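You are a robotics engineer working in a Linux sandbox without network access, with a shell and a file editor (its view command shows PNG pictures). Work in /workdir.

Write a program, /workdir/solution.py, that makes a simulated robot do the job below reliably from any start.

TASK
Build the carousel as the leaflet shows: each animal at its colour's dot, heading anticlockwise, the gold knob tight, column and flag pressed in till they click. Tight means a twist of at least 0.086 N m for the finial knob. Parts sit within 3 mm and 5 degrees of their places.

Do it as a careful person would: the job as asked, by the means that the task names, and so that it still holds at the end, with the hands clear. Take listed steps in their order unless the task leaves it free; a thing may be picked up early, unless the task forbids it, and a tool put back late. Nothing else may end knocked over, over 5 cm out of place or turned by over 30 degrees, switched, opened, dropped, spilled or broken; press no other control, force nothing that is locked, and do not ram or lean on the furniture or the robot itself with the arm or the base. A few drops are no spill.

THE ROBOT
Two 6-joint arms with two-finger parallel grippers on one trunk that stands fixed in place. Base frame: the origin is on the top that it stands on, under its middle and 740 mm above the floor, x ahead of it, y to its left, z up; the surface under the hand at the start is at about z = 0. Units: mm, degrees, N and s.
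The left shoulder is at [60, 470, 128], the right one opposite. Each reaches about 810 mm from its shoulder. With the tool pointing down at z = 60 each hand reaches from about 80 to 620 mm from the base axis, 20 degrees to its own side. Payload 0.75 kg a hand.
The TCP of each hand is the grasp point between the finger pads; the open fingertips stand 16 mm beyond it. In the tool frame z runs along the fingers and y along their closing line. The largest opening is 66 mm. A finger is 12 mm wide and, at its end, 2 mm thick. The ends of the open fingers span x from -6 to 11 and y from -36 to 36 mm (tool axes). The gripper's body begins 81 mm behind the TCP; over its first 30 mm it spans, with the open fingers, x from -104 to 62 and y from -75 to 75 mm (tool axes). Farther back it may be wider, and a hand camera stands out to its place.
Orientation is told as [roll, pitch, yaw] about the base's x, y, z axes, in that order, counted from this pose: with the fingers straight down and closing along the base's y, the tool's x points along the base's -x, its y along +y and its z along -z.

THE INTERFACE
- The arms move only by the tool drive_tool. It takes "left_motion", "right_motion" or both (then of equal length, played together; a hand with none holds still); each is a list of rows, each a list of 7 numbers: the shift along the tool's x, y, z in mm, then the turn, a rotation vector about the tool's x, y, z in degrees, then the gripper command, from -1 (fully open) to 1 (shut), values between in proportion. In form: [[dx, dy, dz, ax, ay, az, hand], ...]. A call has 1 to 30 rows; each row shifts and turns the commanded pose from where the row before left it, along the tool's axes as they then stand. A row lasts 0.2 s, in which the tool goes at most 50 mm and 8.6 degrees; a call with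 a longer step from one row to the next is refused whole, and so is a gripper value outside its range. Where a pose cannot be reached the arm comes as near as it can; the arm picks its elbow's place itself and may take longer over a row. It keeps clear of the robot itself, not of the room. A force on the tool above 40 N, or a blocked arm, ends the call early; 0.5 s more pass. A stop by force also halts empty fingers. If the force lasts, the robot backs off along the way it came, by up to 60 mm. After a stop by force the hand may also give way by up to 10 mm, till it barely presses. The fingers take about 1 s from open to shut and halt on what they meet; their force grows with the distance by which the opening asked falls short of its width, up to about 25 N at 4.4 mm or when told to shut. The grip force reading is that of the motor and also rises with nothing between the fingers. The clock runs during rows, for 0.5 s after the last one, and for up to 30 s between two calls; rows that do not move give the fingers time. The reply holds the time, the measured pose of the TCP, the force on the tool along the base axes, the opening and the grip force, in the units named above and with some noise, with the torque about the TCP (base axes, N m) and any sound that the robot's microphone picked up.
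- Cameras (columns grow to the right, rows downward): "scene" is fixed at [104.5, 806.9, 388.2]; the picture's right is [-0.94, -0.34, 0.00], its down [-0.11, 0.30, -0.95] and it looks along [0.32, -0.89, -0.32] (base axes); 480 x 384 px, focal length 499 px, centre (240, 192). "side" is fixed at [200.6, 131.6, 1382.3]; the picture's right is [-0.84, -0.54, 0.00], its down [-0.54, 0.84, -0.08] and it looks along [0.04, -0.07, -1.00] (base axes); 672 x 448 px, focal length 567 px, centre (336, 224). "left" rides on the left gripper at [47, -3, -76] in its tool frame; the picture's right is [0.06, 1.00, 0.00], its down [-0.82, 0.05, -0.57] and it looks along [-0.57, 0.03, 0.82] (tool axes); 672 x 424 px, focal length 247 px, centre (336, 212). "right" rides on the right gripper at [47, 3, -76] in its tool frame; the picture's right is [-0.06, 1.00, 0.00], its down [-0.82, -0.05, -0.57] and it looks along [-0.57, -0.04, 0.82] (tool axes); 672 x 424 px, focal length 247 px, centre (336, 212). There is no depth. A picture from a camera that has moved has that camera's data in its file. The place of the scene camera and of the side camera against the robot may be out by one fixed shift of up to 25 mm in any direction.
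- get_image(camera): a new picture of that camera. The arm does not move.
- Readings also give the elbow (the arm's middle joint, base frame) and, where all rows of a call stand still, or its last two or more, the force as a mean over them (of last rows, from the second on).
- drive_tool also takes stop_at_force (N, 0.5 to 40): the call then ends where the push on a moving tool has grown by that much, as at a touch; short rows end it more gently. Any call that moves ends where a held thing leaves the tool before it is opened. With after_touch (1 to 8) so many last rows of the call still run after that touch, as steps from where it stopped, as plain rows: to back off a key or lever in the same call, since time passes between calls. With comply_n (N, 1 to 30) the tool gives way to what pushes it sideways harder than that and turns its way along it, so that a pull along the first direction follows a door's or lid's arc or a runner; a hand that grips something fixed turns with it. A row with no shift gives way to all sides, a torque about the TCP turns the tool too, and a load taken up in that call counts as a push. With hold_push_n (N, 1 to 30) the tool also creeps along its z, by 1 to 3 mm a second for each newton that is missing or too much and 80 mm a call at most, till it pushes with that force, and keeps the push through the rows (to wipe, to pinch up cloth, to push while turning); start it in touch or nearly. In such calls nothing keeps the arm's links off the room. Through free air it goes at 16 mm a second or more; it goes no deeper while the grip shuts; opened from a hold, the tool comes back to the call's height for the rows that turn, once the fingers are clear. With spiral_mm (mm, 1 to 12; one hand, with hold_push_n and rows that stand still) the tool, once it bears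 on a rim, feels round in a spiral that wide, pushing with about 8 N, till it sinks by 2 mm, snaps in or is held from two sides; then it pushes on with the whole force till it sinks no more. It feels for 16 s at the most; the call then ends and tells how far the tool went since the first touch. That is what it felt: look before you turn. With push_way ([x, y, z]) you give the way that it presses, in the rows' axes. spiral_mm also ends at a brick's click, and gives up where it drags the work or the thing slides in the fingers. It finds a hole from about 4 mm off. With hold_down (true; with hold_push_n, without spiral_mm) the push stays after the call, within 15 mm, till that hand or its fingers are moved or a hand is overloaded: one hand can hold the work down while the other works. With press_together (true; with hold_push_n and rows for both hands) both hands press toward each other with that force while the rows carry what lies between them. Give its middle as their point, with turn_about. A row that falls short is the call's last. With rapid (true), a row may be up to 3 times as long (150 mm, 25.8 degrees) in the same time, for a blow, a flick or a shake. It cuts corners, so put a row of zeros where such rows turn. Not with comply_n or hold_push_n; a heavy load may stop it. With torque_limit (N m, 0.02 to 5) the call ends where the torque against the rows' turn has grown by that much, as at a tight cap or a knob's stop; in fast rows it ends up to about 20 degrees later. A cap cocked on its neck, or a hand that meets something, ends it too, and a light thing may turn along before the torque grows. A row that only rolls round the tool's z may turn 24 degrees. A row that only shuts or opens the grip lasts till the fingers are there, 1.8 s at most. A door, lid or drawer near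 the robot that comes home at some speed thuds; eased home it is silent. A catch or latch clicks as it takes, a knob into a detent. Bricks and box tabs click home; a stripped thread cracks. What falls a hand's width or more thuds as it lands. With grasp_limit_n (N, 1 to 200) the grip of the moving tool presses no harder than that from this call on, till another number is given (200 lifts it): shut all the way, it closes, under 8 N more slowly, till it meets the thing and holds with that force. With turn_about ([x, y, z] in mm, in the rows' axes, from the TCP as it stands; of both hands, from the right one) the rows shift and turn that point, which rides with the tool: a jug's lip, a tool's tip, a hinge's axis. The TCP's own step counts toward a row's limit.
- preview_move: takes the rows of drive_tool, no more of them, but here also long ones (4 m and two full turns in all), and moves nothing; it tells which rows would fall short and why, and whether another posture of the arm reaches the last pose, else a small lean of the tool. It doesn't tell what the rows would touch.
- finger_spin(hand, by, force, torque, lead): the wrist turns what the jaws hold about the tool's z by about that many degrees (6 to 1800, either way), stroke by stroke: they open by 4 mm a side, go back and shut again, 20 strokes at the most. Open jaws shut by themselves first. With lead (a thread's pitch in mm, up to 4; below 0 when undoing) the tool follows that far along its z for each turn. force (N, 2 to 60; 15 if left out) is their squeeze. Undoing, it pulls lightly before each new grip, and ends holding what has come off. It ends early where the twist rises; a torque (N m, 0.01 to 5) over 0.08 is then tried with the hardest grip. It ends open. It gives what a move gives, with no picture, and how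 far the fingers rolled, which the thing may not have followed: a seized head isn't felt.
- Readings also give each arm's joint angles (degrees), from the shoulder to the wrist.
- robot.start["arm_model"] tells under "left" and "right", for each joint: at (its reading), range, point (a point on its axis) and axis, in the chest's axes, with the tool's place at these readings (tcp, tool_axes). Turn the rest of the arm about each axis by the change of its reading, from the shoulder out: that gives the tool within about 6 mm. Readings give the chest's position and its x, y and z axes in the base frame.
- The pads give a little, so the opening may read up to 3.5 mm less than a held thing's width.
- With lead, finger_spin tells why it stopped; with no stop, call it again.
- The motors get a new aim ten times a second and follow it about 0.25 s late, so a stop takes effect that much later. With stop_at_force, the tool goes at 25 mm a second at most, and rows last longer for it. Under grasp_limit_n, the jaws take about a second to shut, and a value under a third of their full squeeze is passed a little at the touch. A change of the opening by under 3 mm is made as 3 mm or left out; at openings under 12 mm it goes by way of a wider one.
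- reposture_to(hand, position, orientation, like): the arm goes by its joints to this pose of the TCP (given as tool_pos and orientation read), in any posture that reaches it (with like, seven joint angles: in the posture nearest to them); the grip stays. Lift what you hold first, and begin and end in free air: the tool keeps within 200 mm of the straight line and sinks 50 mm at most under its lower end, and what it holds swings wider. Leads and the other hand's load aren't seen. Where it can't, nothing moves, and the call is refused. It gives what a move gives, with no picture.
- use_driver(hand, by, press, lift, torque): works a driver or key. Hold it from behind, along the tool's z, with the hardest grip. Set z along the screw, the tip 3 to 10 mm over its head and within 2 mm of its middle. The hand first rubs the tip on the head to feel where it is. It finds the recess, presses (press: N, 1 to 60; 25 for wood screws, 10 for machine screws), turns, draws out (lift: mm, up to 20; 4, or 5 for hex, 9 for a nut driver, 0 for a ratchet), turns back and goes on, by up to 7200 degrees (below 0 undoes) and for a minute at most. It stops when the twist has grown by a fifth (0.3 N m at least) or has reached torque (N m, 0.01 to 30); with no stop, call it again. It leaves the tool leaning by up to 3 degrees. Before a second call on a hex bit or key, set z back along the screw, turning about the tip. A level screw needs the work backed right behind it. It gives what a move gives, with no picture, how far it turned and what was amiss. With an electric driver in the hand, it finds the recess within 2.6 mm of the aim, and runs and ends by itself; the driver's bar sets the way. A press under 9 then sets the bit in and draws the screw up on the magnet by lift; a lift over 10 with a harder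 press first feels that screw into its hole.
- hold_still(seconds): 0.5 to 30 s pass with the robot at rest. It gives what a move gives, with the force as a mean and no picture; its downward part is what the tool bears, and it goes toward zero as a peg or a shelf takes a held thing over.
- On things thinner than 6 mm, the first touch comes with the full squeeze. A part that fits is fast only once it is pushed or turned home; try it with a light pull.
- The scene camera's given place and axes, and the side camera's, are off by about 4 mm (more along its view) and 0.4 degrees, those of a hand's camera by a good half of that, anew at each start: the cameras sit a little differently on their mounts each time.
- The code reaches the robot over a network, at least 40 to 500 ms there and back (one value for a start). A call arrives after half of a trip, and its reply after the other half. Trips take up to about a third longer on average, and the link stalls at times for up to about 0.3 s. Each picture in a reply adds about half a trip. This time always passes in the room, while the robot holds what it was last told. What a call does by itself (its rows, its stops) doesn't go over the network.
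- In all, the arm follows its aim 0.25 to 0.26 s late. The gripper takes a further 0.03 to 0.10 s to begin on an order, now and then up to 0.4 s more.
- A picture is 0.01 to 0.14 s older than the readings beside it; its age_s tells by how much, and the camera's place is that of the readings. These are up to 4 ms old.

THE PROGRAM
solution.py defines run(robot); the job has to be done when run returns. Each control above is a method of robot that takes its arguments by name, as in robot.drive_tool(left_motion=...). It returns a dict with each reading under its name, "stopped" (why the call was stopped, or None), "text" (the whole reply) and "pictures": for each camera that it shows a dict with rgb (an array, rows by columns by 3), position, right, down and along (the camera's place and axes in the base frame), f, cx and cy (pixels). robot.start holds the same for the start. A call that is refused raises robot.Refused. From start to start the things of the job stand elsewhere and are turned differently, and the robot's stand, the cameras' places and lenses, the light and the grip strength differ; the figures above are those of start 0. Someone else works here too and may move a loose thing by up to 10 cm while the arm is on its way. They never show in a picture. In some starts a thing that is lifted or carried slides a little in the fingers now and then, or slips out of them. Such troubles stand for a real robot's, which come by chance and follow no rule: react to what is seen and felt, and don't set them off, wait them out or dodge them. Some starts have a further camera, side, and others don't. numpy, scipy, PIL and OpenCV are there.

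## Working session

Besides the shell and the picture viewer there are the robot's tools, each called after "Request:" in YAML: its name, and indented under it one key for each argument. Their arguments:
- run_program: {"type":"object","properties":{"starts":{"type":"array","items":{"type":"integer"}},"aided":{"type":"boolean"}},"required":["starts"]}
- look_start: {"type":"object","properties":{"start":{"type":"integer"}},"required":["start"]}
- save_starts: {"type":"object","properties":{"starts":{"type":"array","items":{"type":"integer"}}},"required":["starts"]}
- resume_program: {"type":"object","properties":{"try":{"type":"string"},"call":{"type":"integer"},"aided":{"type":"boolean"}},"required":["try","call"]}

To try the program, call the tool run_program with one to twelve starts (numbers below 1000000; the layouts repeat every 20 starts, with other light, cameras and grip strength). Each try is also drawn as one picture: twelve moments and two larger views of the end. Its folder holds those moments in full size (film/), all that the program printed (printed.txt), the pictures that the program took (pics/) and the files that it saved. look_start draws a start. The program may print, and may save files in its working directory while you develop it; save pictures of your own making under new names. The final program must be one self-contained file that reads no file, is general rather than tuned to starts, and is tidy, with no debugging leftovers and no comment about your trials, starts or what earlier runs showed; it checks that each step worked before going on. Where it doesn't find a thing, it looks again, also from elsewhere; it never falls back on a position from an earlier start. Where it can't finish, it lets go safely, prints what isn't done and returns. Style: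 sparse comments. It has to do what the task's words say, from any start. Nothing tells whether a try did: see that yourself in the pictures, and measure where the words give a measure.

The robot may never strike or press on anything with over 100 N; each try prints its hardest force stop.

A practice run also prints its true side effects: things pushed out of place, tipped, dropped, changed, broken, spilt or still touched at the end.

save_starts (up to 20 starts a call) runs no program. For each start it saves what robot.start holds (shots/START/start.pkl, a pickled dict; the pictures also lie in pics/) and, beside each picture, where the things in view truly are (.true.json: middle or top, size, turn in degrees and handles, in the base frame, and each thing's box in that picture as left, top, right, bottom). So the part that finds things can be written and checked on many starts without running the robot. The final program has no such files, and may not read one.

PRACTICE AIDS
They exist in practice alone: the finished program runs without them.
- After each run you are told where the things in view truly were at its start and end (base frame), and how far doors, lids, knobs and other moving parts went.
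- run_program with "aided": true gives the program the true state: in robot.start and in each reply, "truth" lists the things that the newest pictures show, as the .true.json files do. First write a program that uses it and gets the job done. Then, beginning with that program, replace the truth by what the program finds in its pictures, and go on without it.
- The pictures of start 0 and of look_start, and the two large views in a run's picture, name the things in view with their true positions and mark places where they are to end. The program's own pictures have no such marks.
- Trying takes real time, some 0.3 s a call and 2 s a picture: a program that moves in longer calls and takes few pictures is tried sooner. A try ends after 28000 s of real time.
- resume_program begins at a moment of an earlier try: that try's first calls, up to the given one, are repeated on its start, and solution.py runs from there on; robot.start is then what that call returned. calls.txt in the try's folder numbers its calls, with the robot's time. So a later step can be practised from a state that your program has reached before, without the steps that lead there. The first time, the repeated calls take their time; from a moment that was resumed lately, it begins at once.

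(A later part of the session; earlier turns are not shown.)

View /tmp/m_side0.png

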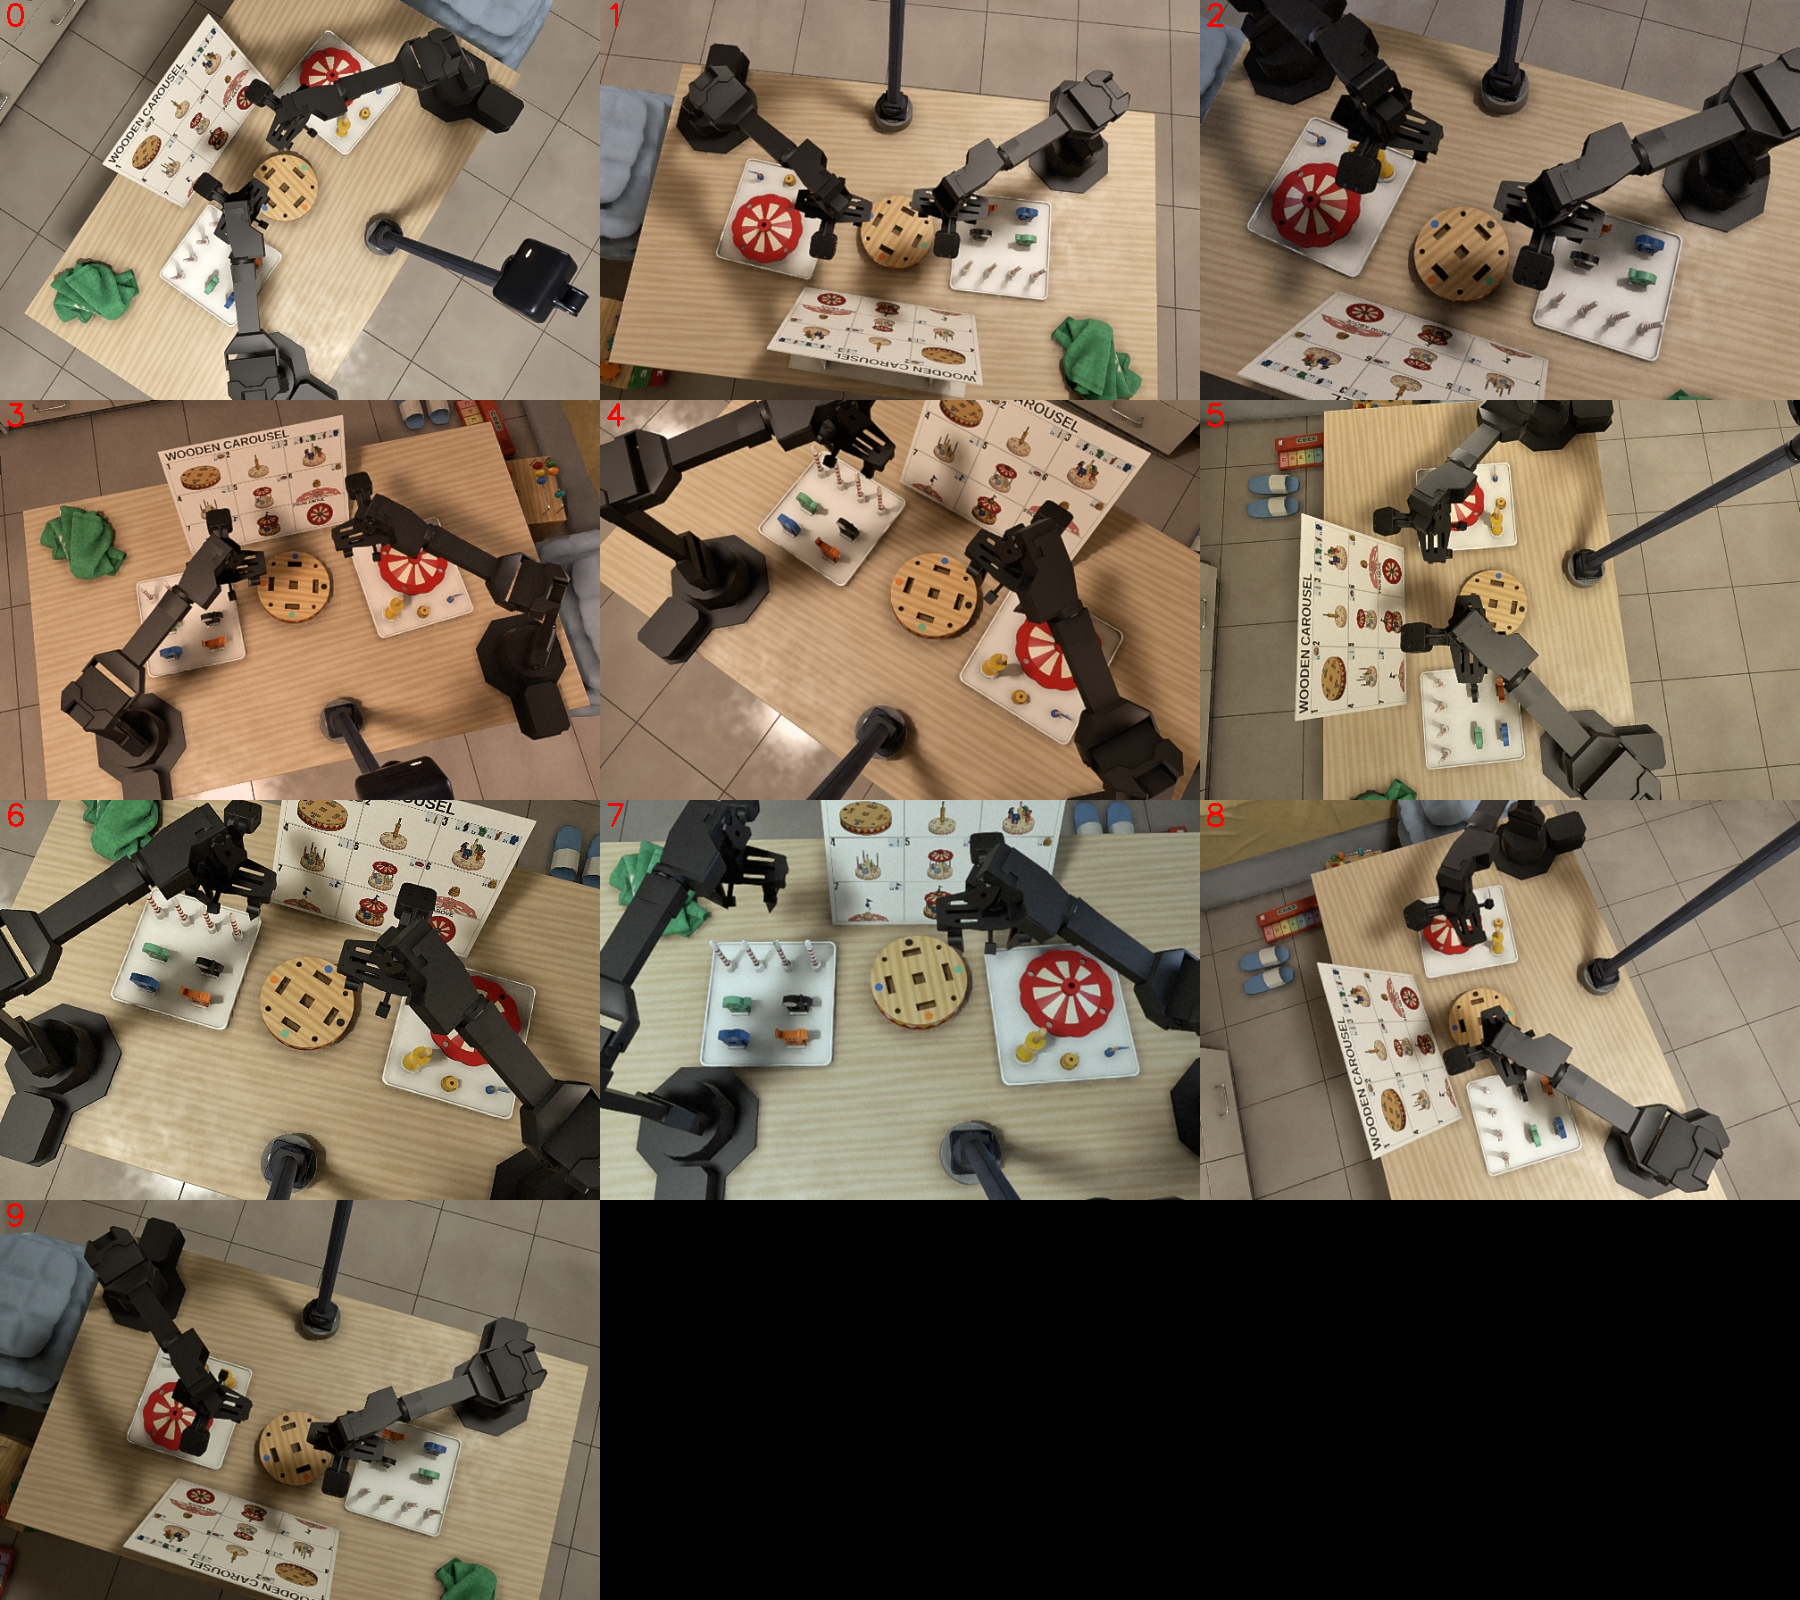

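View /tmp/m_scene0.png

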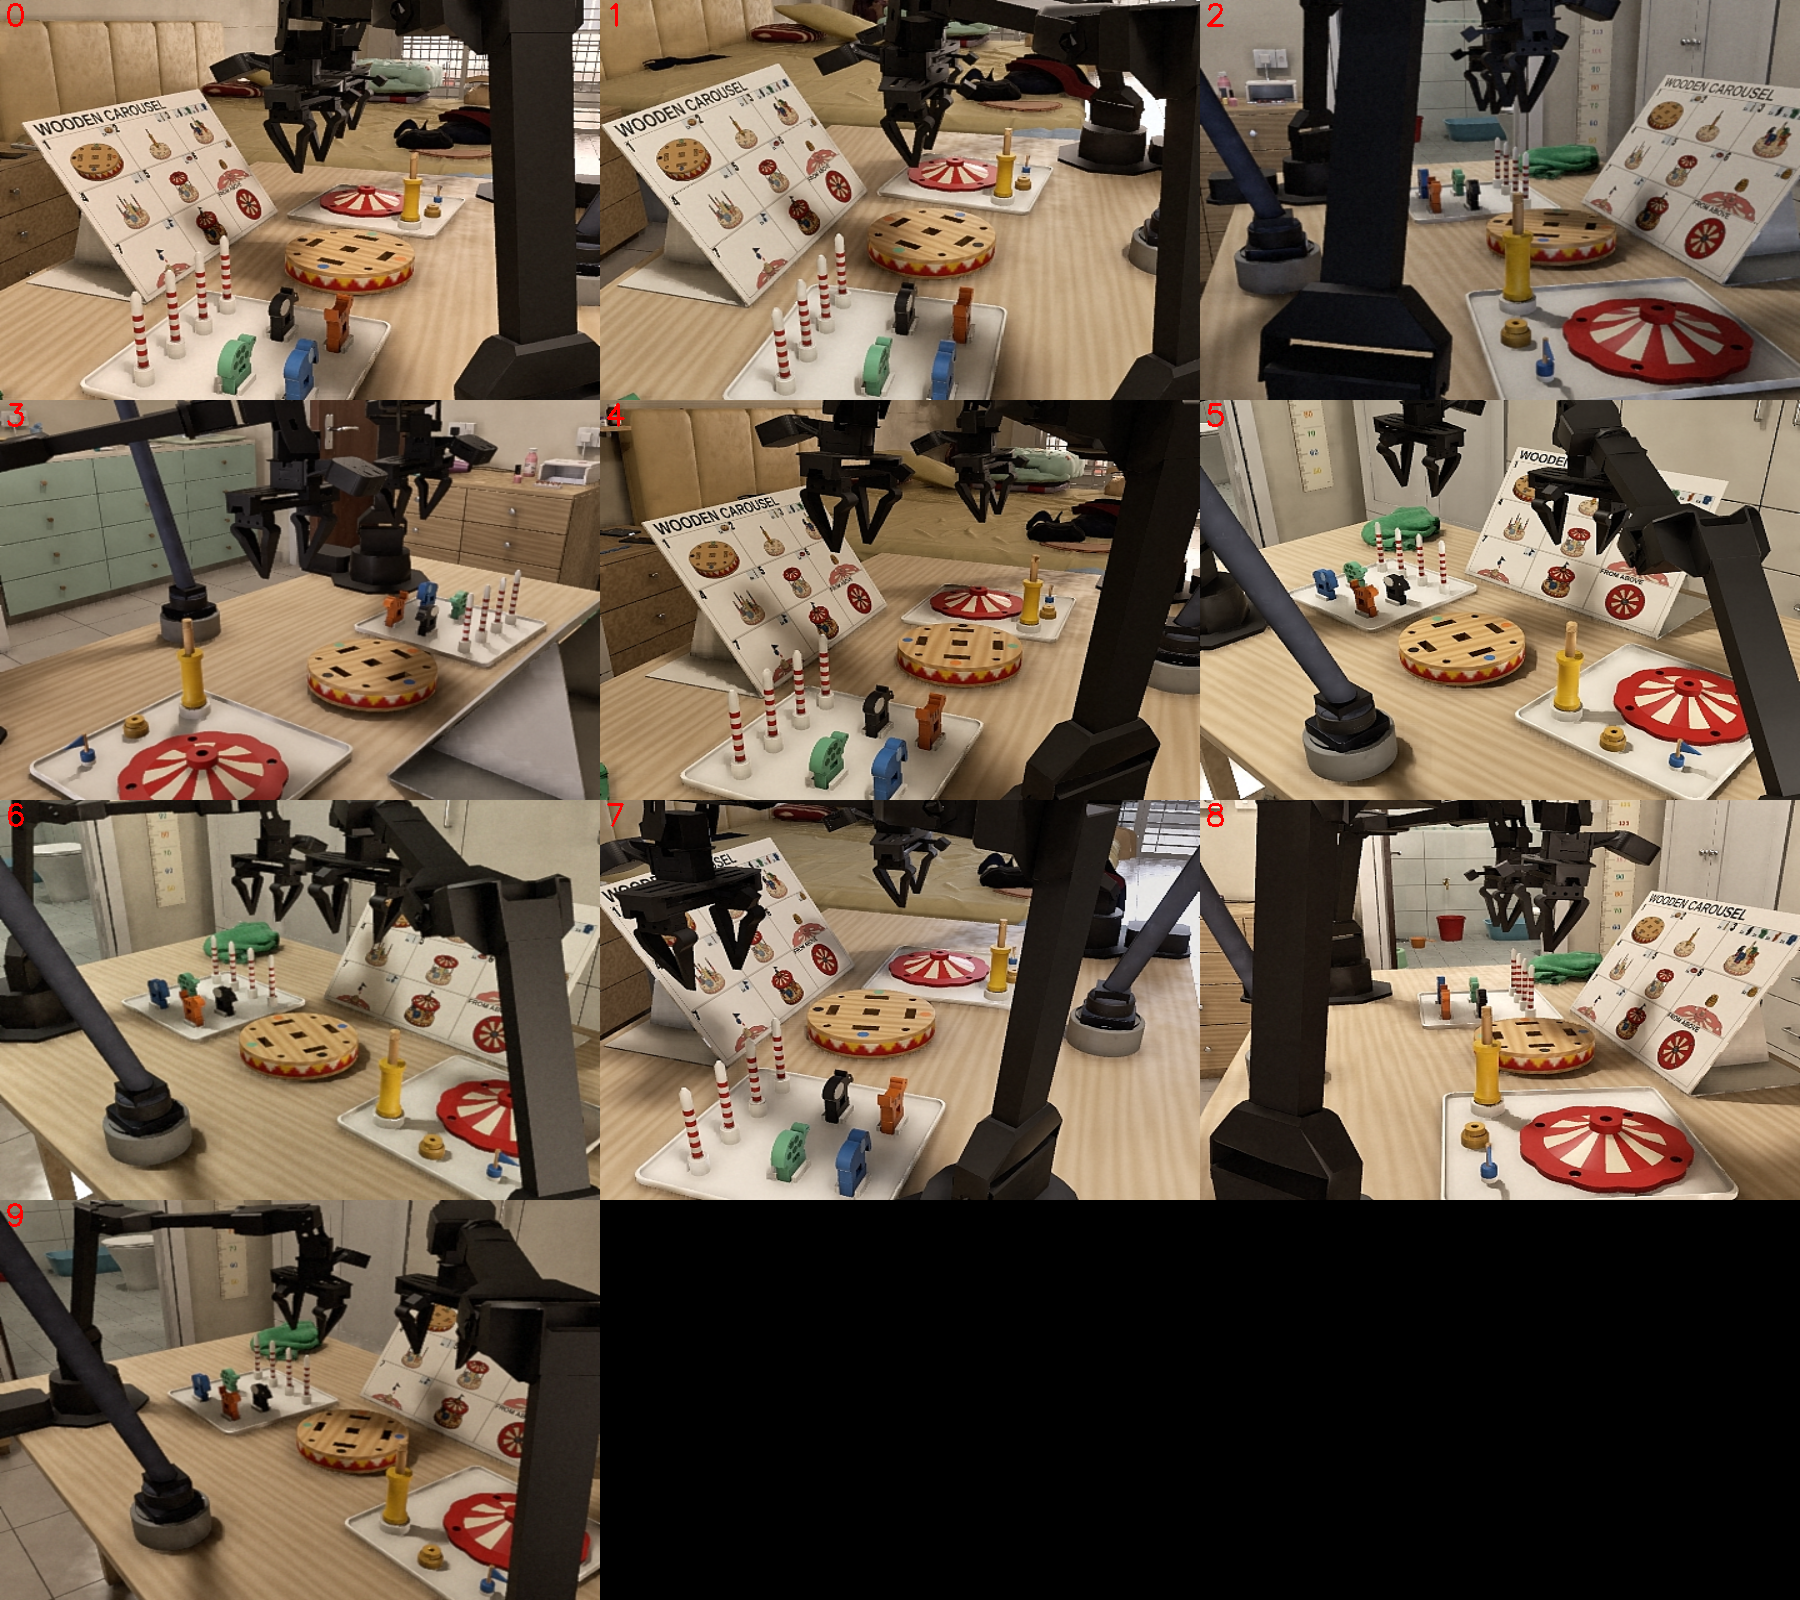

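```bash
cd /workdir; grep -E "^==" /tmp/all.txt | cut -c1-110; for n in plinth leaflet tray canopy column; do grep $n /tmp/all.txt; done; grep -E "wooden" /tmp/all.txt | awk '{print $2}' | sort | uniq -c
```

```text
== 0 ['scene', 'right', 'left', 'side'] [323.2, 145.2, 226.0] [342.2, -91.2, 225.2] [0.1, 0.1, 127.9] [60.0, 4
== 1 ['scene', 'right', 'left', 'side'] [319.4, 153.0, 226.8] [345.5, -77.6, 224.6] [-0.1, -0.0, 128.1] [60.0,
== 2 ['scene', 'right', 'left', 'side'] [317.5, 157.6, 227.0] [276.3, -89.0, 265.3] [-0.1, -0.1, 127.9] [60.0,
== 3 ['scene', 'right', 'left', 'side'] [307.8, 176.1, 260.8] [332.7, -121.3, 253.7] [0.0, 0.0, 128.0] [60.0, 
== 4 ['scene', 'right', 'left', 'side'] [339.7, 290.7, 273.2] [288.6, -33.2, 251.9] [-0.1, -0.2, 128.0] [60.0,
== 5 ['scene', 'right', 'left', 'side'] [294.7, 197.0, 278.1] [351.7, -42.9, 224.2] [-0.2, 0.0, 128.1] [60.0, 
== 6 ['scene', 'right', 'left', 'side'] [368.5, 198.2, 226.6] [282.2, -67.0, 274.3] [0.2, 0.2, 128.0] [60.0, 4
== 7 ['scene', 'right', 'left', 'side'] [372.1, 348.6, 227.2] [290.1, -11.1, 224.1] [0.0, -0.1, 128.0] [60.0, 
== 8 ['scene', 'right', 'left', 'side'] [332.4, 123.6, 226.3] [320.3, -151.6, 246.8] [0.1, -0.2, 128.0] [60.0,
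== 9 ['scene', 'right', 'left', 'side'] [324.7, 141.4, 225.9] [327.7, -135.1, 261.6] [-0.1, -0.0, 127.9] [60.0
== 10 ['scene', 'right', 'left', 'side'] [344.5, 82.9, 225.3] [279.3, -217.7, 293.5] [0.0, 0.2, 128.0] [60.0, 
== 11 ['scene', 'right', 'left', 'side'] [274.6, 224.3, 304.0] [289.4, -19.5, 225.2] [-0.1, 0.0, 127.9] [60.0,
== 12 ['scene', 'right', 'left', 'side'] [318.1, 156.9, 226.1] [335.6, -113.7, 248.7] [-0.1, -0.1, 127.9] [60.
== 13 ['scene', 'right', 'left', 'side'] [335.6, 113.5, 249.2] [317.7, -157.6, 270.7] [-0.2, -0.0, 128.0] [60.
== 14 ['scene', 'right', 'left', 'side'] [325.4, 140.6, 249.6] [334.0, -117.6, 261.4] [0.1, -0.1, 128.0] [60.0
== 15 ['scene', 'right', 'left', 'side'] [355.0, 221.9, 227.4] [329.4, -130.2, 226.1] [-0.1, 0.1, 127.9] [60.0
== 16 ['scene', 'right', 'left', 'side'] [326.8, 136.9, 266.9] [333.6, -118.0, 226.1] [-0.0, -0.0, 127.9] [60.
== 17 ['scene', 'right', 'left', 'side'] [343.9, 87.2, 254.5] [362.3, -209.0, 226.5] [-0.1, -0.3, 127.8] [60.0
== 18 ['scene', 'right', 'left', 'side'] [365.4, 204.7, 226.8] [344.2, -81.1, 225.5] [-0.1, 0.1, 127.9] [60.0,
== 19 ['scene', 'right', 'left', 'side'] [369.8, 196.4, 226.4] [332.9, -121.0, 225.7] [0.1, -0.0, 128.0] [60.0
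      carousel plinth [298.0, 32.0, 20.0] [180.0, 180.0, 40.0] 169.0 0
      carousel plinth [322.0, 47.0, 20.0] [180.0, 180.0, 40.0] -22.0 0
      carousel plinth [363.0, 27.0, 20.0] [180.0, 180.0, 40.0] -28.0 0
      carousel plinth [346.0, 40.0, 20.0] [180.0, 180.0, 40.0] 75.0 0
      carousel plinth [290.0, 69.0, 20.0] [180.0, 180.0, 40.0] 105.0 0
      carousel plinth [253.0, 78.0, 20.0] [180.0, 180.0, 40.0] -15.0 0
      carousel plinth [294.0, 52.0, 20.0] [180.0, 180.0, 40.0] 73.0 0
      carousel plinth [315.0, 77.0, 20.0] [180.0, 180.0, 40.0] -168.0 0
      carousel plinth [353.0, 15.0, 20.0] [180.0, 180.0, 40.0] 86.0 0
      carousel plinth [340.0, 36.0, 20.0] [180.0, 180.0, 40.0] 36.0 0
      carousel plinth [248.0, -52.0, 20.0] [180.0, 180.0, 40.0] -15.0 0
      carousel plinth [200.0, 91.0, 20.0] [180.0, 180.0, 40.0] -99.0 0
      carousel plinth [318.0, 13.0, 20.0] [180.0, 180.0, 40.0] 178.0 0
      carousel plinth [319.0, -36.0, 20.0] [180.0, 180.0, 40.0] -175.0 0
      carousel plinth [349.0, 41.0, 20.0] [180.0, 180.0, 40.0] 152.0 0
      carousel plinth [271.0, 34.0, 20.0] [180.0, 180.0, 40.0] 20.0 0
      carousel plinth [322.0, 4.0, 20.0] [180.0, 180.0, 40.0] -164.0 0
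      carousel plinth [352.0, -12.0, 20.0] [180.0, 180.0, 40.0] 29.0 0
      carousel plinth [323.0, 30.0, 20.0] [180.0, 180.0, 40.0] -17.0 0
      carousel plinth [275.0, 33.0, 20.0] [180.0, 180.0, 40.0] -79.0 0
      carousel leaflet [595.0, 15.0, 133.0] [420.0, 193.0, 265.0] -91.0 0
      carousel leaflet [588.0, 42.0, 133.0] [420.0, 193.0, 265.0] -93.0 0
      carousel leaflet [597.0, 30.0, 133.0] [420.0, 193.0, 265.0] -90.0 0
      carousel leaflet [589.0, 70.0, 133.0] [420.0, 193.0, 265.0] -89.0 0
      carousel leaflet [586.0, 80.0, 133.0] [420.0, 193.0, 265.0] -87.0 0
      carousel leaflet [588.0, 105.0, 133.0] [420.0, 193.0, 265.0] -91.0 0
      carousel leaflet [578.0, -22.0, 133.0] [420.0, 193.0, 265.0] -91.0 0
      carousel leaflet [542.0, 33.0, 133.0] [420.0, 193.0, 265.0] -91.0 0
      carousel leaflet [588.0, 31.0, 133.0] [420.0, 193.0, 265.0] -88.0 0
      carousel leaflet [593.0, -16.0, 133.0] [420.0, 193.0, 265.0] -91.0 0
      carousel leaflet [593.0, -87.0, 133.0] [420.0, 193.0, 265.0] -92.0 0
      carousel leaflet [547.0, 80.0, 133.0] [420.0, 193.0, 265.0] -90.0 0
      carousel leaflet [597.0, 30.0, 133.0] [420.0, 193.0, 265.0] -90.0 0
      carousel leaflet [596.0, -50.0, 133.0] [420.0, 193.0, 265.0] -89.0 0
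      carousel leaflet [589.0, -1.0, 133.0] [420.0, 193.0, 265.0] -88.0 0
      carousel leaflet [597.0, 30.0, 133.0] [420.0, 193.0, 265.0] -90.0 0
      carousel leaflet [587.0, 35.0, 133.0] [420.0, 193.0, 265.0] -92.0 0
      carousel leaflet [597.0, -20.0, 133.0] [420.0, 193.0, 265.0] -90.0 0
      carousel leaflet [585.0, 21.0, 133.0] [420.0, 193.0, 265.0] -91.0 0
      carousel leaflet [584.0, 44.0, 133.0] [420.0, 193.0, 265.0] -92.0 0
      carousel parts tray [323.0, -274.0, 10.0] [250.0, 270.0, 20.0] -97.0 0
      carousel parts tray [332.0, 302.0, 13.0] [240.0, 250.0, 26.0] -92.0 0
      carousel parts tray [316.0, -257.0, 10.0] [250.0, 270.0, 20.0] -97.0 0
      carousel parts tray [322.0, 310.0, 13.0] [240.0, 250.0, 26.0] -90.0 0
      carousel parts tray [322.0, -264.0, 10.0] [250.0, 270.0, 20.0] -96.0 0
      carousel parts tray [322.0, 310.0, 13.0] [240.0, 250.0, 26.0] -90.0 0
      carousel parts tray [318.0, -256.0, 10.0] [250.0, 270.0, 20.0] -85.0 0
      carousel parts tray [322.0, 310.0, 13.0] [240.0, 250.0, 26.0] -90.0 0
      carousel parts tray [313.0, -188.0, 10.0] [250.0, 270.0, 20.0] -88.0 0
      carousel parts tray [322.0, 360.0, 13.0] [240.0, 250.0, 26.0] -90.0 0
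      carousel parts tray [309.0, -209.0, 10.0] [250.0, 270.0, 20.0] -90.0 0
      carousel parts tray [330.0, 356.0, 13.0] [240.0, 250.0, 26.0] -89.0 0
      carousel parts tray [322.0, -250.0, 10.0] [250.0, 270.0, 20.0] -90.0 0
      carousel parts tray [322.0, 310.0, 13.0] [240.0, 250.0, 26.0] -90.0 0
      carousel parts tray [259.0, -186.0, 10.0] [250.0, 270.0, 20.0] -87.0 0
      carousel parts tray [286.0, 358.0, 13.0] [240.0, 250.0, 26.0] -91.0 0
      carousel parts tray [316.0, -264.0, 10.0] [250.0, 270.0, 20.0] -98.0 0
      carousel parts tray [331.0, 282.0, 13.0] [240.0, 250.0, 26.0] -93.0 0
      carousel parts tray [311.0, -254.0, 10.0] [250.0, 270.0, 20.0] -91.0 0
      carousel parts tray [322.0, 310.0, 13.0] [240.0, 250.0, 26.0] -90.0 0
      carousel parts tray [322.0, 210.0, 13.0] [240.0, 250.0, 26.0] -90.0 0
      carousel parts tray [328.0, -363.0, 10.0] [250.0, 270.0, 20.0] -95.0 0
      carousel parts tray [250.0, -204.0, 10.0] [250.0, 270.0, 20.0] -90.0 0
      carousel parts tray [290.0, 348.0, 13.0] [240.0, 250.0, 26.0] -91.0 0
      carousel parts tray [309.0, -246.0, 10.0] [250.0, 270.0, 20.0] -79.0 0
      carousel parts tray [340.0, 301.0, 13.0] [240.0, 250.0, 26.0] -94.0 0
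      carousel parts tray [329.0, -318.0, 10.0] [250.0, 270.0, 20.0] -96.0 0
      carousel parts tray [338.0, 238.0, 13.0] [240.0, 250.0, 26.0] -89.0 0
      carousel parts tray [299.0, -248.0, 10.0] [250.0, 270.0, 20.0] -94.0 0
      carousel parts tray [328.0, 301.0, 13.0] [240.0, 250.0, 26.0] -91.0 0
      carousel parts tray [316.0, -257.0, 10.0] [250.0, 270.0, 20.0] -91.0 0
      carousel parts tray [343.0, 293.0, 13.0] [240.0, 250.0, 26.0] -94.0 0
      carousel parts tray [322.0, -250.0, 10.0] [250.0, 270.0, 20.0] -90.0 0
      carousel parts tray [337.0, 307.0, 13.0] [240.0, 250.0, 26.0] -90.0 0
      carousel parts tray [320.0, -304.0, 10.0] [250.0, 270.0, 20.0] -96.0 0
      carousel parts tray [333.0, 257.0, 13.0] [240.0, 250.0, 26.0] -90.0 0
      carousel parts tray [322.0, 310.0, 13.0] [240.0, 250.0, 26.0] -90.0 0
      carousel parts tray [324.0, -261.0, 10.0] [250.0, 270.0, 20.0] -89.0 0
      carousel parts tray [311.0, -244.0, 10.0] [250.0, 270.0, 20.0] -82.0 0
      carousel parts tray [324.0, 293.0, 13.0] [240.0, 250.0, 26.0] -92.0 0
      carousel canopy [354.0, -298.0, 24.0] [178.0, 178.0, 40.0] -177.0 0
      carousel canopy [347.0, -281.0, 24.0] [178.0, 178.0, 40.0] -177.0 0
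      carousel canopy [353.0, -288.0, 24.0] [178.0, 178.0, 40.0] -176.0 0
      carousel canopy [353.0, -273.0, 24.0] [178.0, 178.0, 40.0] -165.0 0
      carousel canopy [347.0, -207.0, 24.0] [178.0, 178.0, 40.0] -168.0 0
      carousel canopy [343.0, -229.0, 24.0] [178.0, 178.0, 40.0] -170.0 0
      carousel canopy [356.0, -270.0, 24.0] [178.0, 178.0, 40.0] -170.0 0
      carousel canopy [294.0, -204.0, 24.0] [178.0, 178.0, 40.0] -167.0 0
      carousel canopy [347.0, -288.0, 24.0] [178.0, 178.0, 40.0] -178.0 0
      carousel canopy [345.0, -275.0, 24.0] [178.0, 178.0, 40.0] -171.0 0
      carousel canopy [360.0, -386.0, 24.0] [178.0, 178.0, 40.0] -175.0 0
      carousel canopy [284.0, -224.0, 24.0] [178.0, 178.0, 40.0] -170.0 0
      carousel canopy [347.0, -259.0, 24.0] [178.0, 178.0, 40.0] -159.0 0
      carousel canopy [360.0, -342.0, 24.0] [178.0, 178.0, 40.0] -176.0 0
      carousel canopy [332.0, -271.0, 24.0] [178.0, 178.0, 40.0] -174.0 0
      carousel canopy [350.0, -277.0, 24.0] [178.0, 178.0, 40.0] -171.0 0
      carousel canopy [356.0, -270.0, 24.0] [178.0, 178.0, 40.0] -170.0 0
      carousel canopy [351.0, -327.0, 24.0] [178.0, 178.0, 40.0] -176.0 0
      carousel canopy [358.0, -280.0, 24.0] [178.0, 178.0, 40.0] -169.0 0
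      carousel canopy [348.0, -260.0, 24.0] [178.0, 178.0, 40.0] -162.0 0
      centre column [251.0, -185.0, 82.0] [30.0, 30.0, 155.0] -97.0 0
      centre column [244.0, -167.0, 82.0] [30.0, 30.0, 155.0] -97.0 0
      centre column [249.0, -176.0, 82.0] [30.0, 30.0, 155.0] -96.0 0
      centre column [230.0, -183.0, 82.0] [30.0, 30.0, 155.0] -85.0 0
      centre column [228.0, -111.0, 82.0] [30.0, 30.0, 155.0] -88.0 0
      centre column [227.0, -130.0, 82.0] [30.0, 30.0, 155.0] -90.0 0
      centre column [240.0, -170.0, 82.0] [30.0, 30.0, 155.0] -90.0 0
      centre column [172.0, -111.0, 82.0] [30.0, 30.0, 155.0] -87.0 0
      centre column [245.0, -174.0, 82.0] [30.0, 30.0, 155.0] -98.0 0
      centre column [230.0, -173.0, 82.0] [30.0, 30.0, 155.0] -91.0 0
      centre column [254.0, -276.0, 82.0] [30.0, 30.0, 155.0] -95.0 0
      centre column [168.0, -124.0, 82.0] [30.0, 30.0, 155.0] -90.0 0
      centre column [213.0, -183.0, 82.0] [30.0, 30.0, 155.0] -79.0 0
      centre column [255.0, -231.0, 82.0] [30.0, 30.0, 155.0] -96.0 0
      centre column [224.0, -162.0, 82.0] [30.0, 30.0, 155.0] -94.0 0
      centre column [235.0, -175.0, 82.0] [30.0, 30.0, 155.0] -91.0 0
      centre column [240.0, -170.0, 82.0] [30.0, 30.0, 155.0] -90.0 0
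      centre column [247.0, -215.0, 82.0] [30.0, 30.0, 155.0] -96.0 0
      centre column [240.0, -182.0, 82.0] [30.0, 30.0, 155.0] -89.0 0
      centre column [220.0, -176.0, 82.0] [30.0, 30.0, 155.0] -82.0 0
     20 elephant
     20 tapir
     20 tiger
     20 turtle
```

```bash
mkdir -p /workdir/dev; cd /workdir; cat > dev/explore_base.py <<'E'
import numpy as np, pickle, time
from scipy.spatial.transform import Rotation as Rot
R0=np.diag([-1.,1,-1])
def ori(rpy): return Rot.from_euler('xyz',rpy,degrees=True).as_matrix()@R0
def rpy(R): return Rot.from_matrix(R@R0).as_euler('xyz',degrees=True)
LOG=[]
class B:
    def __init__(s,robot):
        s.r=robot; s.last=robot.start
        s.cmd={h:s.pose(h) for h in('left','right')}
        s.g={'left':-1.,'right':-1.}
        s.rec('start',robot.start)
    def rec(s,tag,rep):
        s.last=rep
        LOG.append(dict(tag=tag,rep=dict(rep),cmd=dict(s.cmd)))
        return rep
    def pose(s,h): return np.array(s.last[h+'_tool_pos'],float),ori(s.last[h+'_orientation'])
    def rows(s,h,p,R,step=35,astep=7,tail=0):
        p0,Ra=s.cmd[h]; p=np.array(p,float)
        rv=Rot.from_matrix(Ra.T@R).as_rotvec()
        n=int(max(1,np.ceil(np.linalg.norm(p-p0)/step),np.ceil(np.degrees(np.linalg.norm(rv))/astep)))
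        out=[];Rc=Ra
        for i in range(n):
            out.append(list(Rc.T@(p-p0)/n)+list(np.degrees(rv)/n)+[s.g[h]])
            Rc=Rc@Rot.from_rotvec(rv/n).as_matrix()
        s.cmd[h]=(p,R)
        return out+[[0]*6+[s.g[h]]]*tail
    def go(s,h,p,o,tag='',step=35,tail=0,**k):
        R=ori(o) if len(np.shape(o))==1 else o
        rows=s.rows(h,p,R,step,tail=tail)
        for i in range(0,len(rows),30):
            rep=s.r.drive_tool(**{h+'_motion':[[float(x) for x in r] for r in rows[i:i+30]]},**k)
        s.rec('go '+tag,rep)
        q,Q=s.pose(h)
        print(h,tag,'cmd',np.round(p,1),np.round(rpy(R),1),'err',np.round(q-p,1),np.round(np.degrees(Rot.from_matrix(Q@R.T).as_rotvec()),1),'F',rep[h+'_contact_force'],rep['stopped'],list(rep['pictures']),'t',rep['time'])
        return rep
    def img(s,c,tag=''):
        return s.rec('img '+tag,s.r.get_image(camera=c))
    def save(s): pickle.dump(LOG,open('log.pkl','wb'))
E
cat dev/explore_base.py > solution.py; cat >> solution.py <<'E'
def run(robot):
    b=B(robot)
    print([m for m in dir(robot) if not m.startswith('_')])
    b.go('left',[250,330,300],[0,0,0])
    print(b.last['text'])
    for p in ([440,110,250],[440,-80,250],[400,-80,150],[400,110,150]):
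        b.go('right',p,[0,-20,0]); b.img('right')
    print(b.last['text'])
    b.go('right',[300,30,150],[0,0,0]); b.img('right')
    b.go('right',[320,30,100],[0,25,0]); b.img('right')
    b.go('right',[300,-150,260],[0,0,0])
    b.go('right',[340,-290,130],[0,0,0]); b.img('right')
    b.go('right',[230,-300,100],[0,0,0]); b.img('right')
    b.go('right',[230,-300,250],[0,0,0]);
    b.go('left',[260,300,120],[0,0,0]); b.img('left')
    b.go('left',[215,300,100],[0,-20,0]); b.img('left')
    b.save()
E
```

```text
(no output)
```

Request:
run_program:
  starts: [0]
  aided: true

```text
start 0: the program ran to its end; ended at 31 s after 23 calls; force stops 0; side effects: none; picture: runs/002_start0/film.png
truly, at the start (base frame, mm): carousel plinth middle [298.0, 32.0, 20.0], turned 169.0 degrees; wooden elephant middle [254.0, 356.0, 37.0], turned -92.0 degrees; wooden tiger middle [249.0, 250.0, 37.0], turned -92.0 degrees; wooden turtle middle [319.0, 355.0, 33.0], turned -92.0 degrees; wooden tapir middle [314.0, 244.0, 36.0], turned -92.0 degrees; striped pole middle [405.0, 383.0, 63.0], turned 178.0 degrees; striped pole middle [403.0, 327.0, 63.0], turned 178.0 degrees; striped pole middle [400.0, 271.0, 63.0], turned 178.0 degrees; striped pole middle [398.0, 215.0, 63.0], turned 178.0 degrees; carousel canopy middle [354.0, -298.0, 24.0], turned -177.0 degrees; centre column middle [251.0, -185.0, 82.0], turned -97.0 degrees; finial knob middle [223.0, -262.0, 16.0], turned 173.0 degrees; pennant flag middle [224.0, -347.0, 28.0], turned -97.0 degrees; carousel parts tray middle [332.0, 302.0, 13.0], turned -92.0 degrees; carousel parts tray middle [323.0, -274.0, 10.0], turned -97.0 degrees; carousel leaflet middle [595.0, 15.0, 133.0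], turned -91.0 degrees
truly, at the end (base frame, mm): carousel plinth middle [298.0, 32.0, 20.0], turned 169.0 degrees; wooden elephant middle [254.0, 356.0, 37.0], turned -92.0 degrees; wooden tiger middle [249.0, 250.0, 37.0], turned -92.0 degrees; wooden turtle middle [319.0, 355.0, 33.0], turned -92.0 degrees; wooden tapir middle [314.0, 244.0, 36.0], turned -92.0 degrees; striped pole middle [405.0, 383.0, 63.0], turned 178.0 degrees; striped pole middle [403.0, 327.0, 63.0], turned 178.0 degrees; striped pole middle [400.0, 271.0, 63.0], turned 178.0 degrees; striped pole middle [398.0, 215.0, 63.0], turned 178.0 degrees; carousel canopy middle [354.0, -298.0, 24.0], turned -177.0 degrees; centre column middle [249.0, -199.0, 82.0], turned -97.0 degrees; finial knob middle [223.0, -262.0, 16.0], turned 173.0 degrees; pennant flag middle [224.0, -347.0, 28.0], turned -97.0 degrees; carousel parts tray middle [332.0, 302.0, 13.0], turned -92.0 degrees; carousel parts tray middle [323.0, -274.0, 10.0], turned -97.0 degrees
['Refused', 'start']
left  cmd [250 330 300] [0. 0. 0.] err [ 2.7 -2.1  1.4] [-0.3 -0.   0.1] F [2.9, -2.6, 2.6] None [] t 2.2
time: 2.2
left_tool_pos: [252.7, 327.9, 301.4]
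left_orientation: [-0.3, 0.0, 0.1]
left_contact_force: [2.9, -2.6, 2.6]
left_wrist_torque: [-0.04, -0.17, 0.01]
left_opening: 66.1
left_grip_force: 0.0
left_joint angles: [36.2, -21.1, 0.0, 97.2, 0.2, 103.7, 36.3]
left_elbow: [18.3, 501.2, 429.1]
right_tool_pos: [341.8, -91.4, 225.5]
right_orientation: [-0.8, 0.6, 0.0]
right_contact_force: [-2.9, -3.4, -1.7]
right_wrist_torque: [0.08, -0.03, -0.02]
right_opening: 66.1
right_grip_force: 0.1
right_joint angles: [53.3, 24.7, 0.0, 55.8, 0.0, 100.5, 53.3]
right_elbow: [167.2, -326.0, 376.0]
left joints allow a turn about the tool's z of: [210.0, -130.0]
chest position: [0.1, 0.1, 127.9]
chest axes: [[1.0, 0.0, 0.0], [0.0, 1.0, 0.0], [0.0, 0.0, 1.0]]
right  cmd [440 110 250] [  0. -20.   0.] err [ -71.4 -148.1  -13.9] [-0.3 14.9 -0.3] F [-1.9, -3.8, -2.0] None [] t 3.6
right  cmd [440 -80 250] [  0. -20.   0.] err [ -70.6 -142.3  -22.5] [-0.9 15.7 -0.1] F [5.2, 3.6, 1.8] None [] t 6.4
right  cmd [400 -80 150] [  0. -20.   0.] err [ -95.1 -144.9   -7. ] [-0.8 15.7 -0.3] F [2.9, 4.4, 0.4] None [] t 8.7
right  cmd [400 110 150] [  0. -20.   0.] err [ -95.7 -148.5   -1.3] [-0.2 14.8 -0. ] F [-3.5, -6.8, -2.4] None [] t 11.4
taken
right  cmd [300  30 150] [0. 0. 0.] err [ -90.2 -143.1   17.3] [-1.1 14.6 -0.3] F [2.8, 6.1, 0.4] None [] t 13.7
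right  cmd [320  30 100] [ 0. 25.  0.] err [-106.5 -147.7   22.7] [-0.3 13.8 -0.1] F [-4.5, -4.0, -0.8] None [] t 16.1
right  cmd [ 300 -150  260] [0. 0. 0.] err [ -67.9 -143.7   15.2] [-0.4 15.9 -0. ] F [0.2, -0.1, -2.9] None [] t 19.0
right  cmd [ 340 -290  130] [0. 0. 0.] err [ -98.1 -143.    15.4] [ 0.5 15.   0. ] F [2.8, 0.5, 0.6] None [] t 21.2
right  cmd [ 230 -300  100] [0. 0. 0.] err [ -96.5 -143.9   42.3] [ 0.4 14.4 -0.1] F [3.5, -0.9, 1.2] None [] t 23.4
right  cmd [ 230 -300  250] [0. 0. 0.] err [ -67.7 -147.8   35.1] [ 0.6 14.3  0.1] F [-2.5, 0.5, -3.4] None [] t 25.9
left  cmd [260 300 120] [0. 0. 0.] err [-1.4 -0.7  9.5] [-0.9 -0.6 -0. ] F [1.2, -0.8, 2.3] None [] t 28.0
left  cmd [215 300 100] [  0. -20.   0.] err [ 0.9 -0.6  0.1] [-0.   0.3  0.4] F [1.6, -4.0, 1.3] None [] t 30.1
```

```bash
cd /workdir; ls runs/002_start0 runs/002_start0/pics | head -60; cat runs/002_start0/calls.txt | cut -c1-200 | head; python3 -c "
import pickle
L=pickle.load(open('runs/002_start0/log.pkl','rb'))
print(L[2]['rep']['text']); print(L[2]['rep'].keys()); print(L[3]['rep'].keys()); print(L[3]['rep']['truth'][:2])
"
```

```text
runs/002_start0:
calls.txt
film
film.png
log.pkl
pics
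printed.txt
solution.py

runs/002_start0/pics:
000_left.json
000_left.png
000_right.json
000_right.png
000_scene.json
000_scene.png
000_side.json
000_side.png
003_right.json
003_right.png
006_right.json
006_right.png
008_right.json
008_right.png
011_right.json
011_right.png
013_right.json
013_right.png
015_right.json
015_right.png
019_right.json
019_right.png
022_right.json
022_right.png
026_left.json
026_left.png
028_left.json
028_left.png
1 2.2 s drive_tool
2 3.6 s drive_tool
3 4.0 s get_image
4 6.4 s drive_tool
5 6.9 s get_image
6 8.7 s drive_tool
7 9.2 s get_image
8 11.4 s drive_tool
9 11.8 s get_image
10 13.7 s drive_tool
time: 3.6
left_tool_pos: [251.9, 328.6, 301.5]
left_orientation: [-0.3, 0.0, 0.1]
left_contact_force: [2.2, -2.4, 3.2]
left_wrist_torque: [-0.02, -0.11, 0.02]
left_opening: 66.1
left_grip_force: 0.1
left_joint angles: [36.2, -21.3, 0.0, 97.4, 0.3, 103.7, 36.3]
left_elbow: [16.8, 502.0, 429.1]
right_tool_pos: [368.6, -38.1, 236.1]
right_orientation: [-0.3, -5.1, -0.2]
right_contact_force: [-1.9, -3.8, -2.0]
right_wrist_torque: [0.09, -0.02, 0.0]
right_opening: 66.1
right_grip_force: 0.1
right_joint angles: [56.1, 46.0, 0.0, 15.9, -4.8, 115.5, 54.1]
right_elbow: [203.1, -256.9, 294.1]
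right hand out of reach, approached as far as the arm can: row 2 (row 2: the arm is stretched; short by 3.0 mm and 0.0 degrees)
right joints allow a turn about the tool's z of: [120.0, -220.0]
chest position: [0.1, 0.1, 127.9]
chest axes: [[1.0, 0.0, 0.0], [0.0, 1.0, 0.0], [0.0, 0.0, 1.0]]
dict_keys(['stopped', 'text', 'time', 'left_tool_pos', 'left_orientation', 'left_contact_force', 'left_wrist_torque', 'left_opening', 'left_grip_force', 'left_joint angles', 'left_elbow', 'right_tool_pos', 'right_orientation', 'right_contact_force', 'right_wrist_torque', 'right_opening', 'right_grip_force', 'right_joint angles', 'right_elbow', 'right hand out of reach, approached as far as the arm can', "right joints allow a turn about the tool's z of", 'chest position', 'chest axes', 'truth', 'pictures'])
dict_keys(['stopped', 'text', 'taken', 'truth', 'pictures'])
[{'name': 'carousel plinth', 'centre': [298.0, 32.0, 20.0], 'size': [180.0, 180.0, 40.0], 'yaw': 169.0, 'tilt': 0, 'foot_top_z': [0.0, 40.0]}, {'name': 'wooden elephant', 'centre': [254.0, 356.0, 37.0], 'size': [52.0, 14.0, 66.0], 'yaw': -92.0, 'tilt': 0, 'foot_top_z': [4.0, 70.0]}]
```

View /workdir/runs/002_start0/film.png

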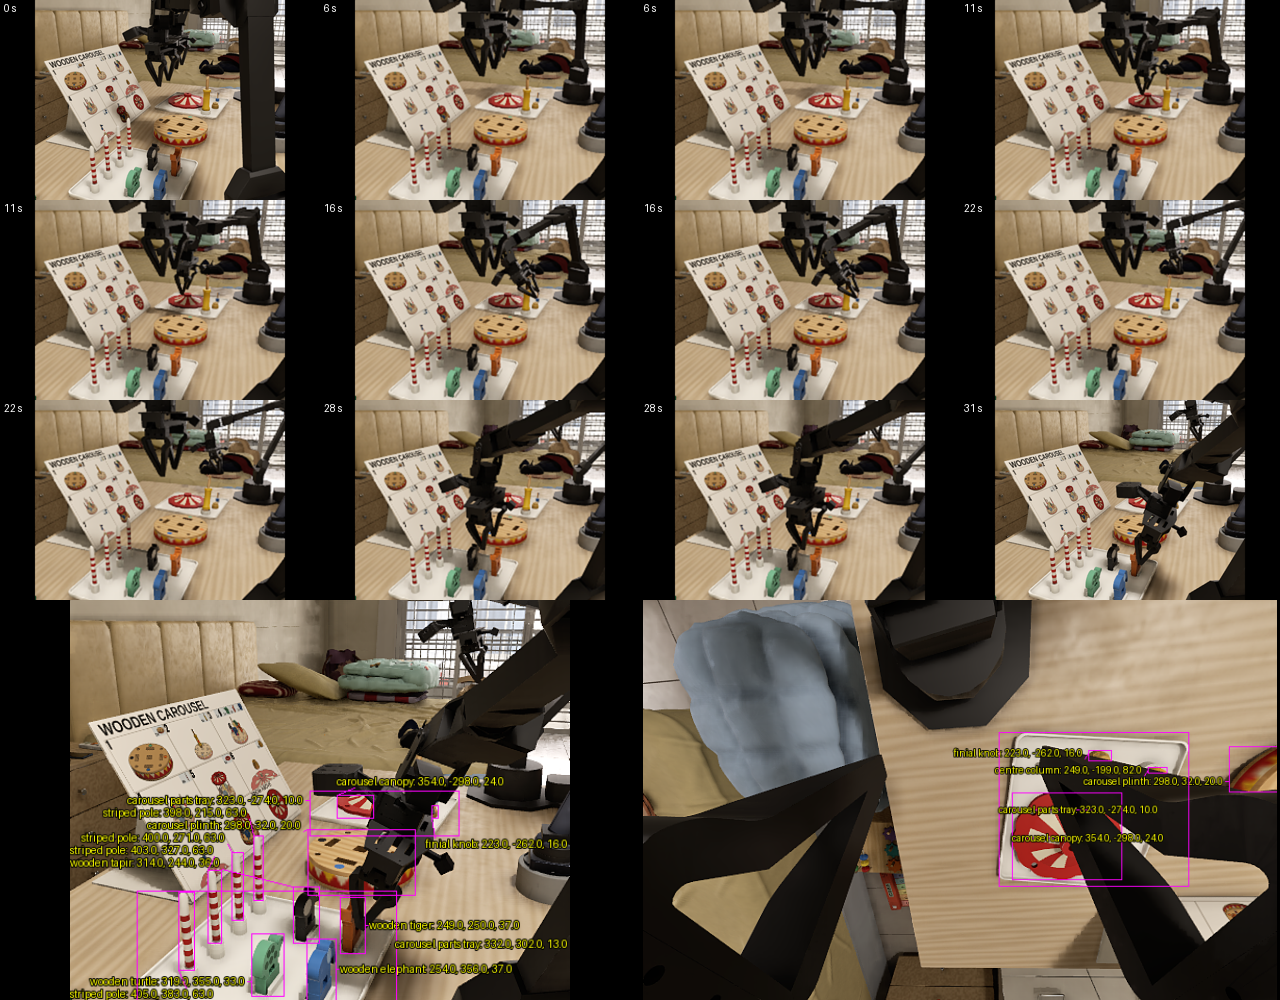

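```bash
cd /workdir; cat > dev/mont.py <<'E'
import sys,cv2,numpy as np
def mont(ims,out,cols=2,labels=None):
    h=max(i.shape[0] for i in ims);w=max(i.shape[1] for i in ims)
    L=[]
    for k,i in enumerate(ims):
        c=np.zeros((h,w,3),np.uint8);c[:i.shape[0],:i.shape[1]]=i
        if labels: cv2.putText(c,str(labels[k]),(4,16),0,.55,(255,0,255),2)
        L.append(c)
    while len(L)%cols: L.append(np.zeros_like(c))
    cv2.imwrite(out,np.vstack([np.hstack(L[i:i+cols]) for i in range(0,len(L),cols)]))
if __name__=='__main__':
    cols=int(sys.argv[1]); fs=sys.argv[2:]
    mont([cv2.imread(f) for f in fs],'/tmp/m.png',cols,[f.split('/')[-1][:-4] for f in fs])
E
cd runs/002_start0/pics; python3 ../../../dev/mont.py 2 003_right.png 011_right.png 013_right.png 015_right.png 026_left.png 028_left.png
```

```text
(no output)
```

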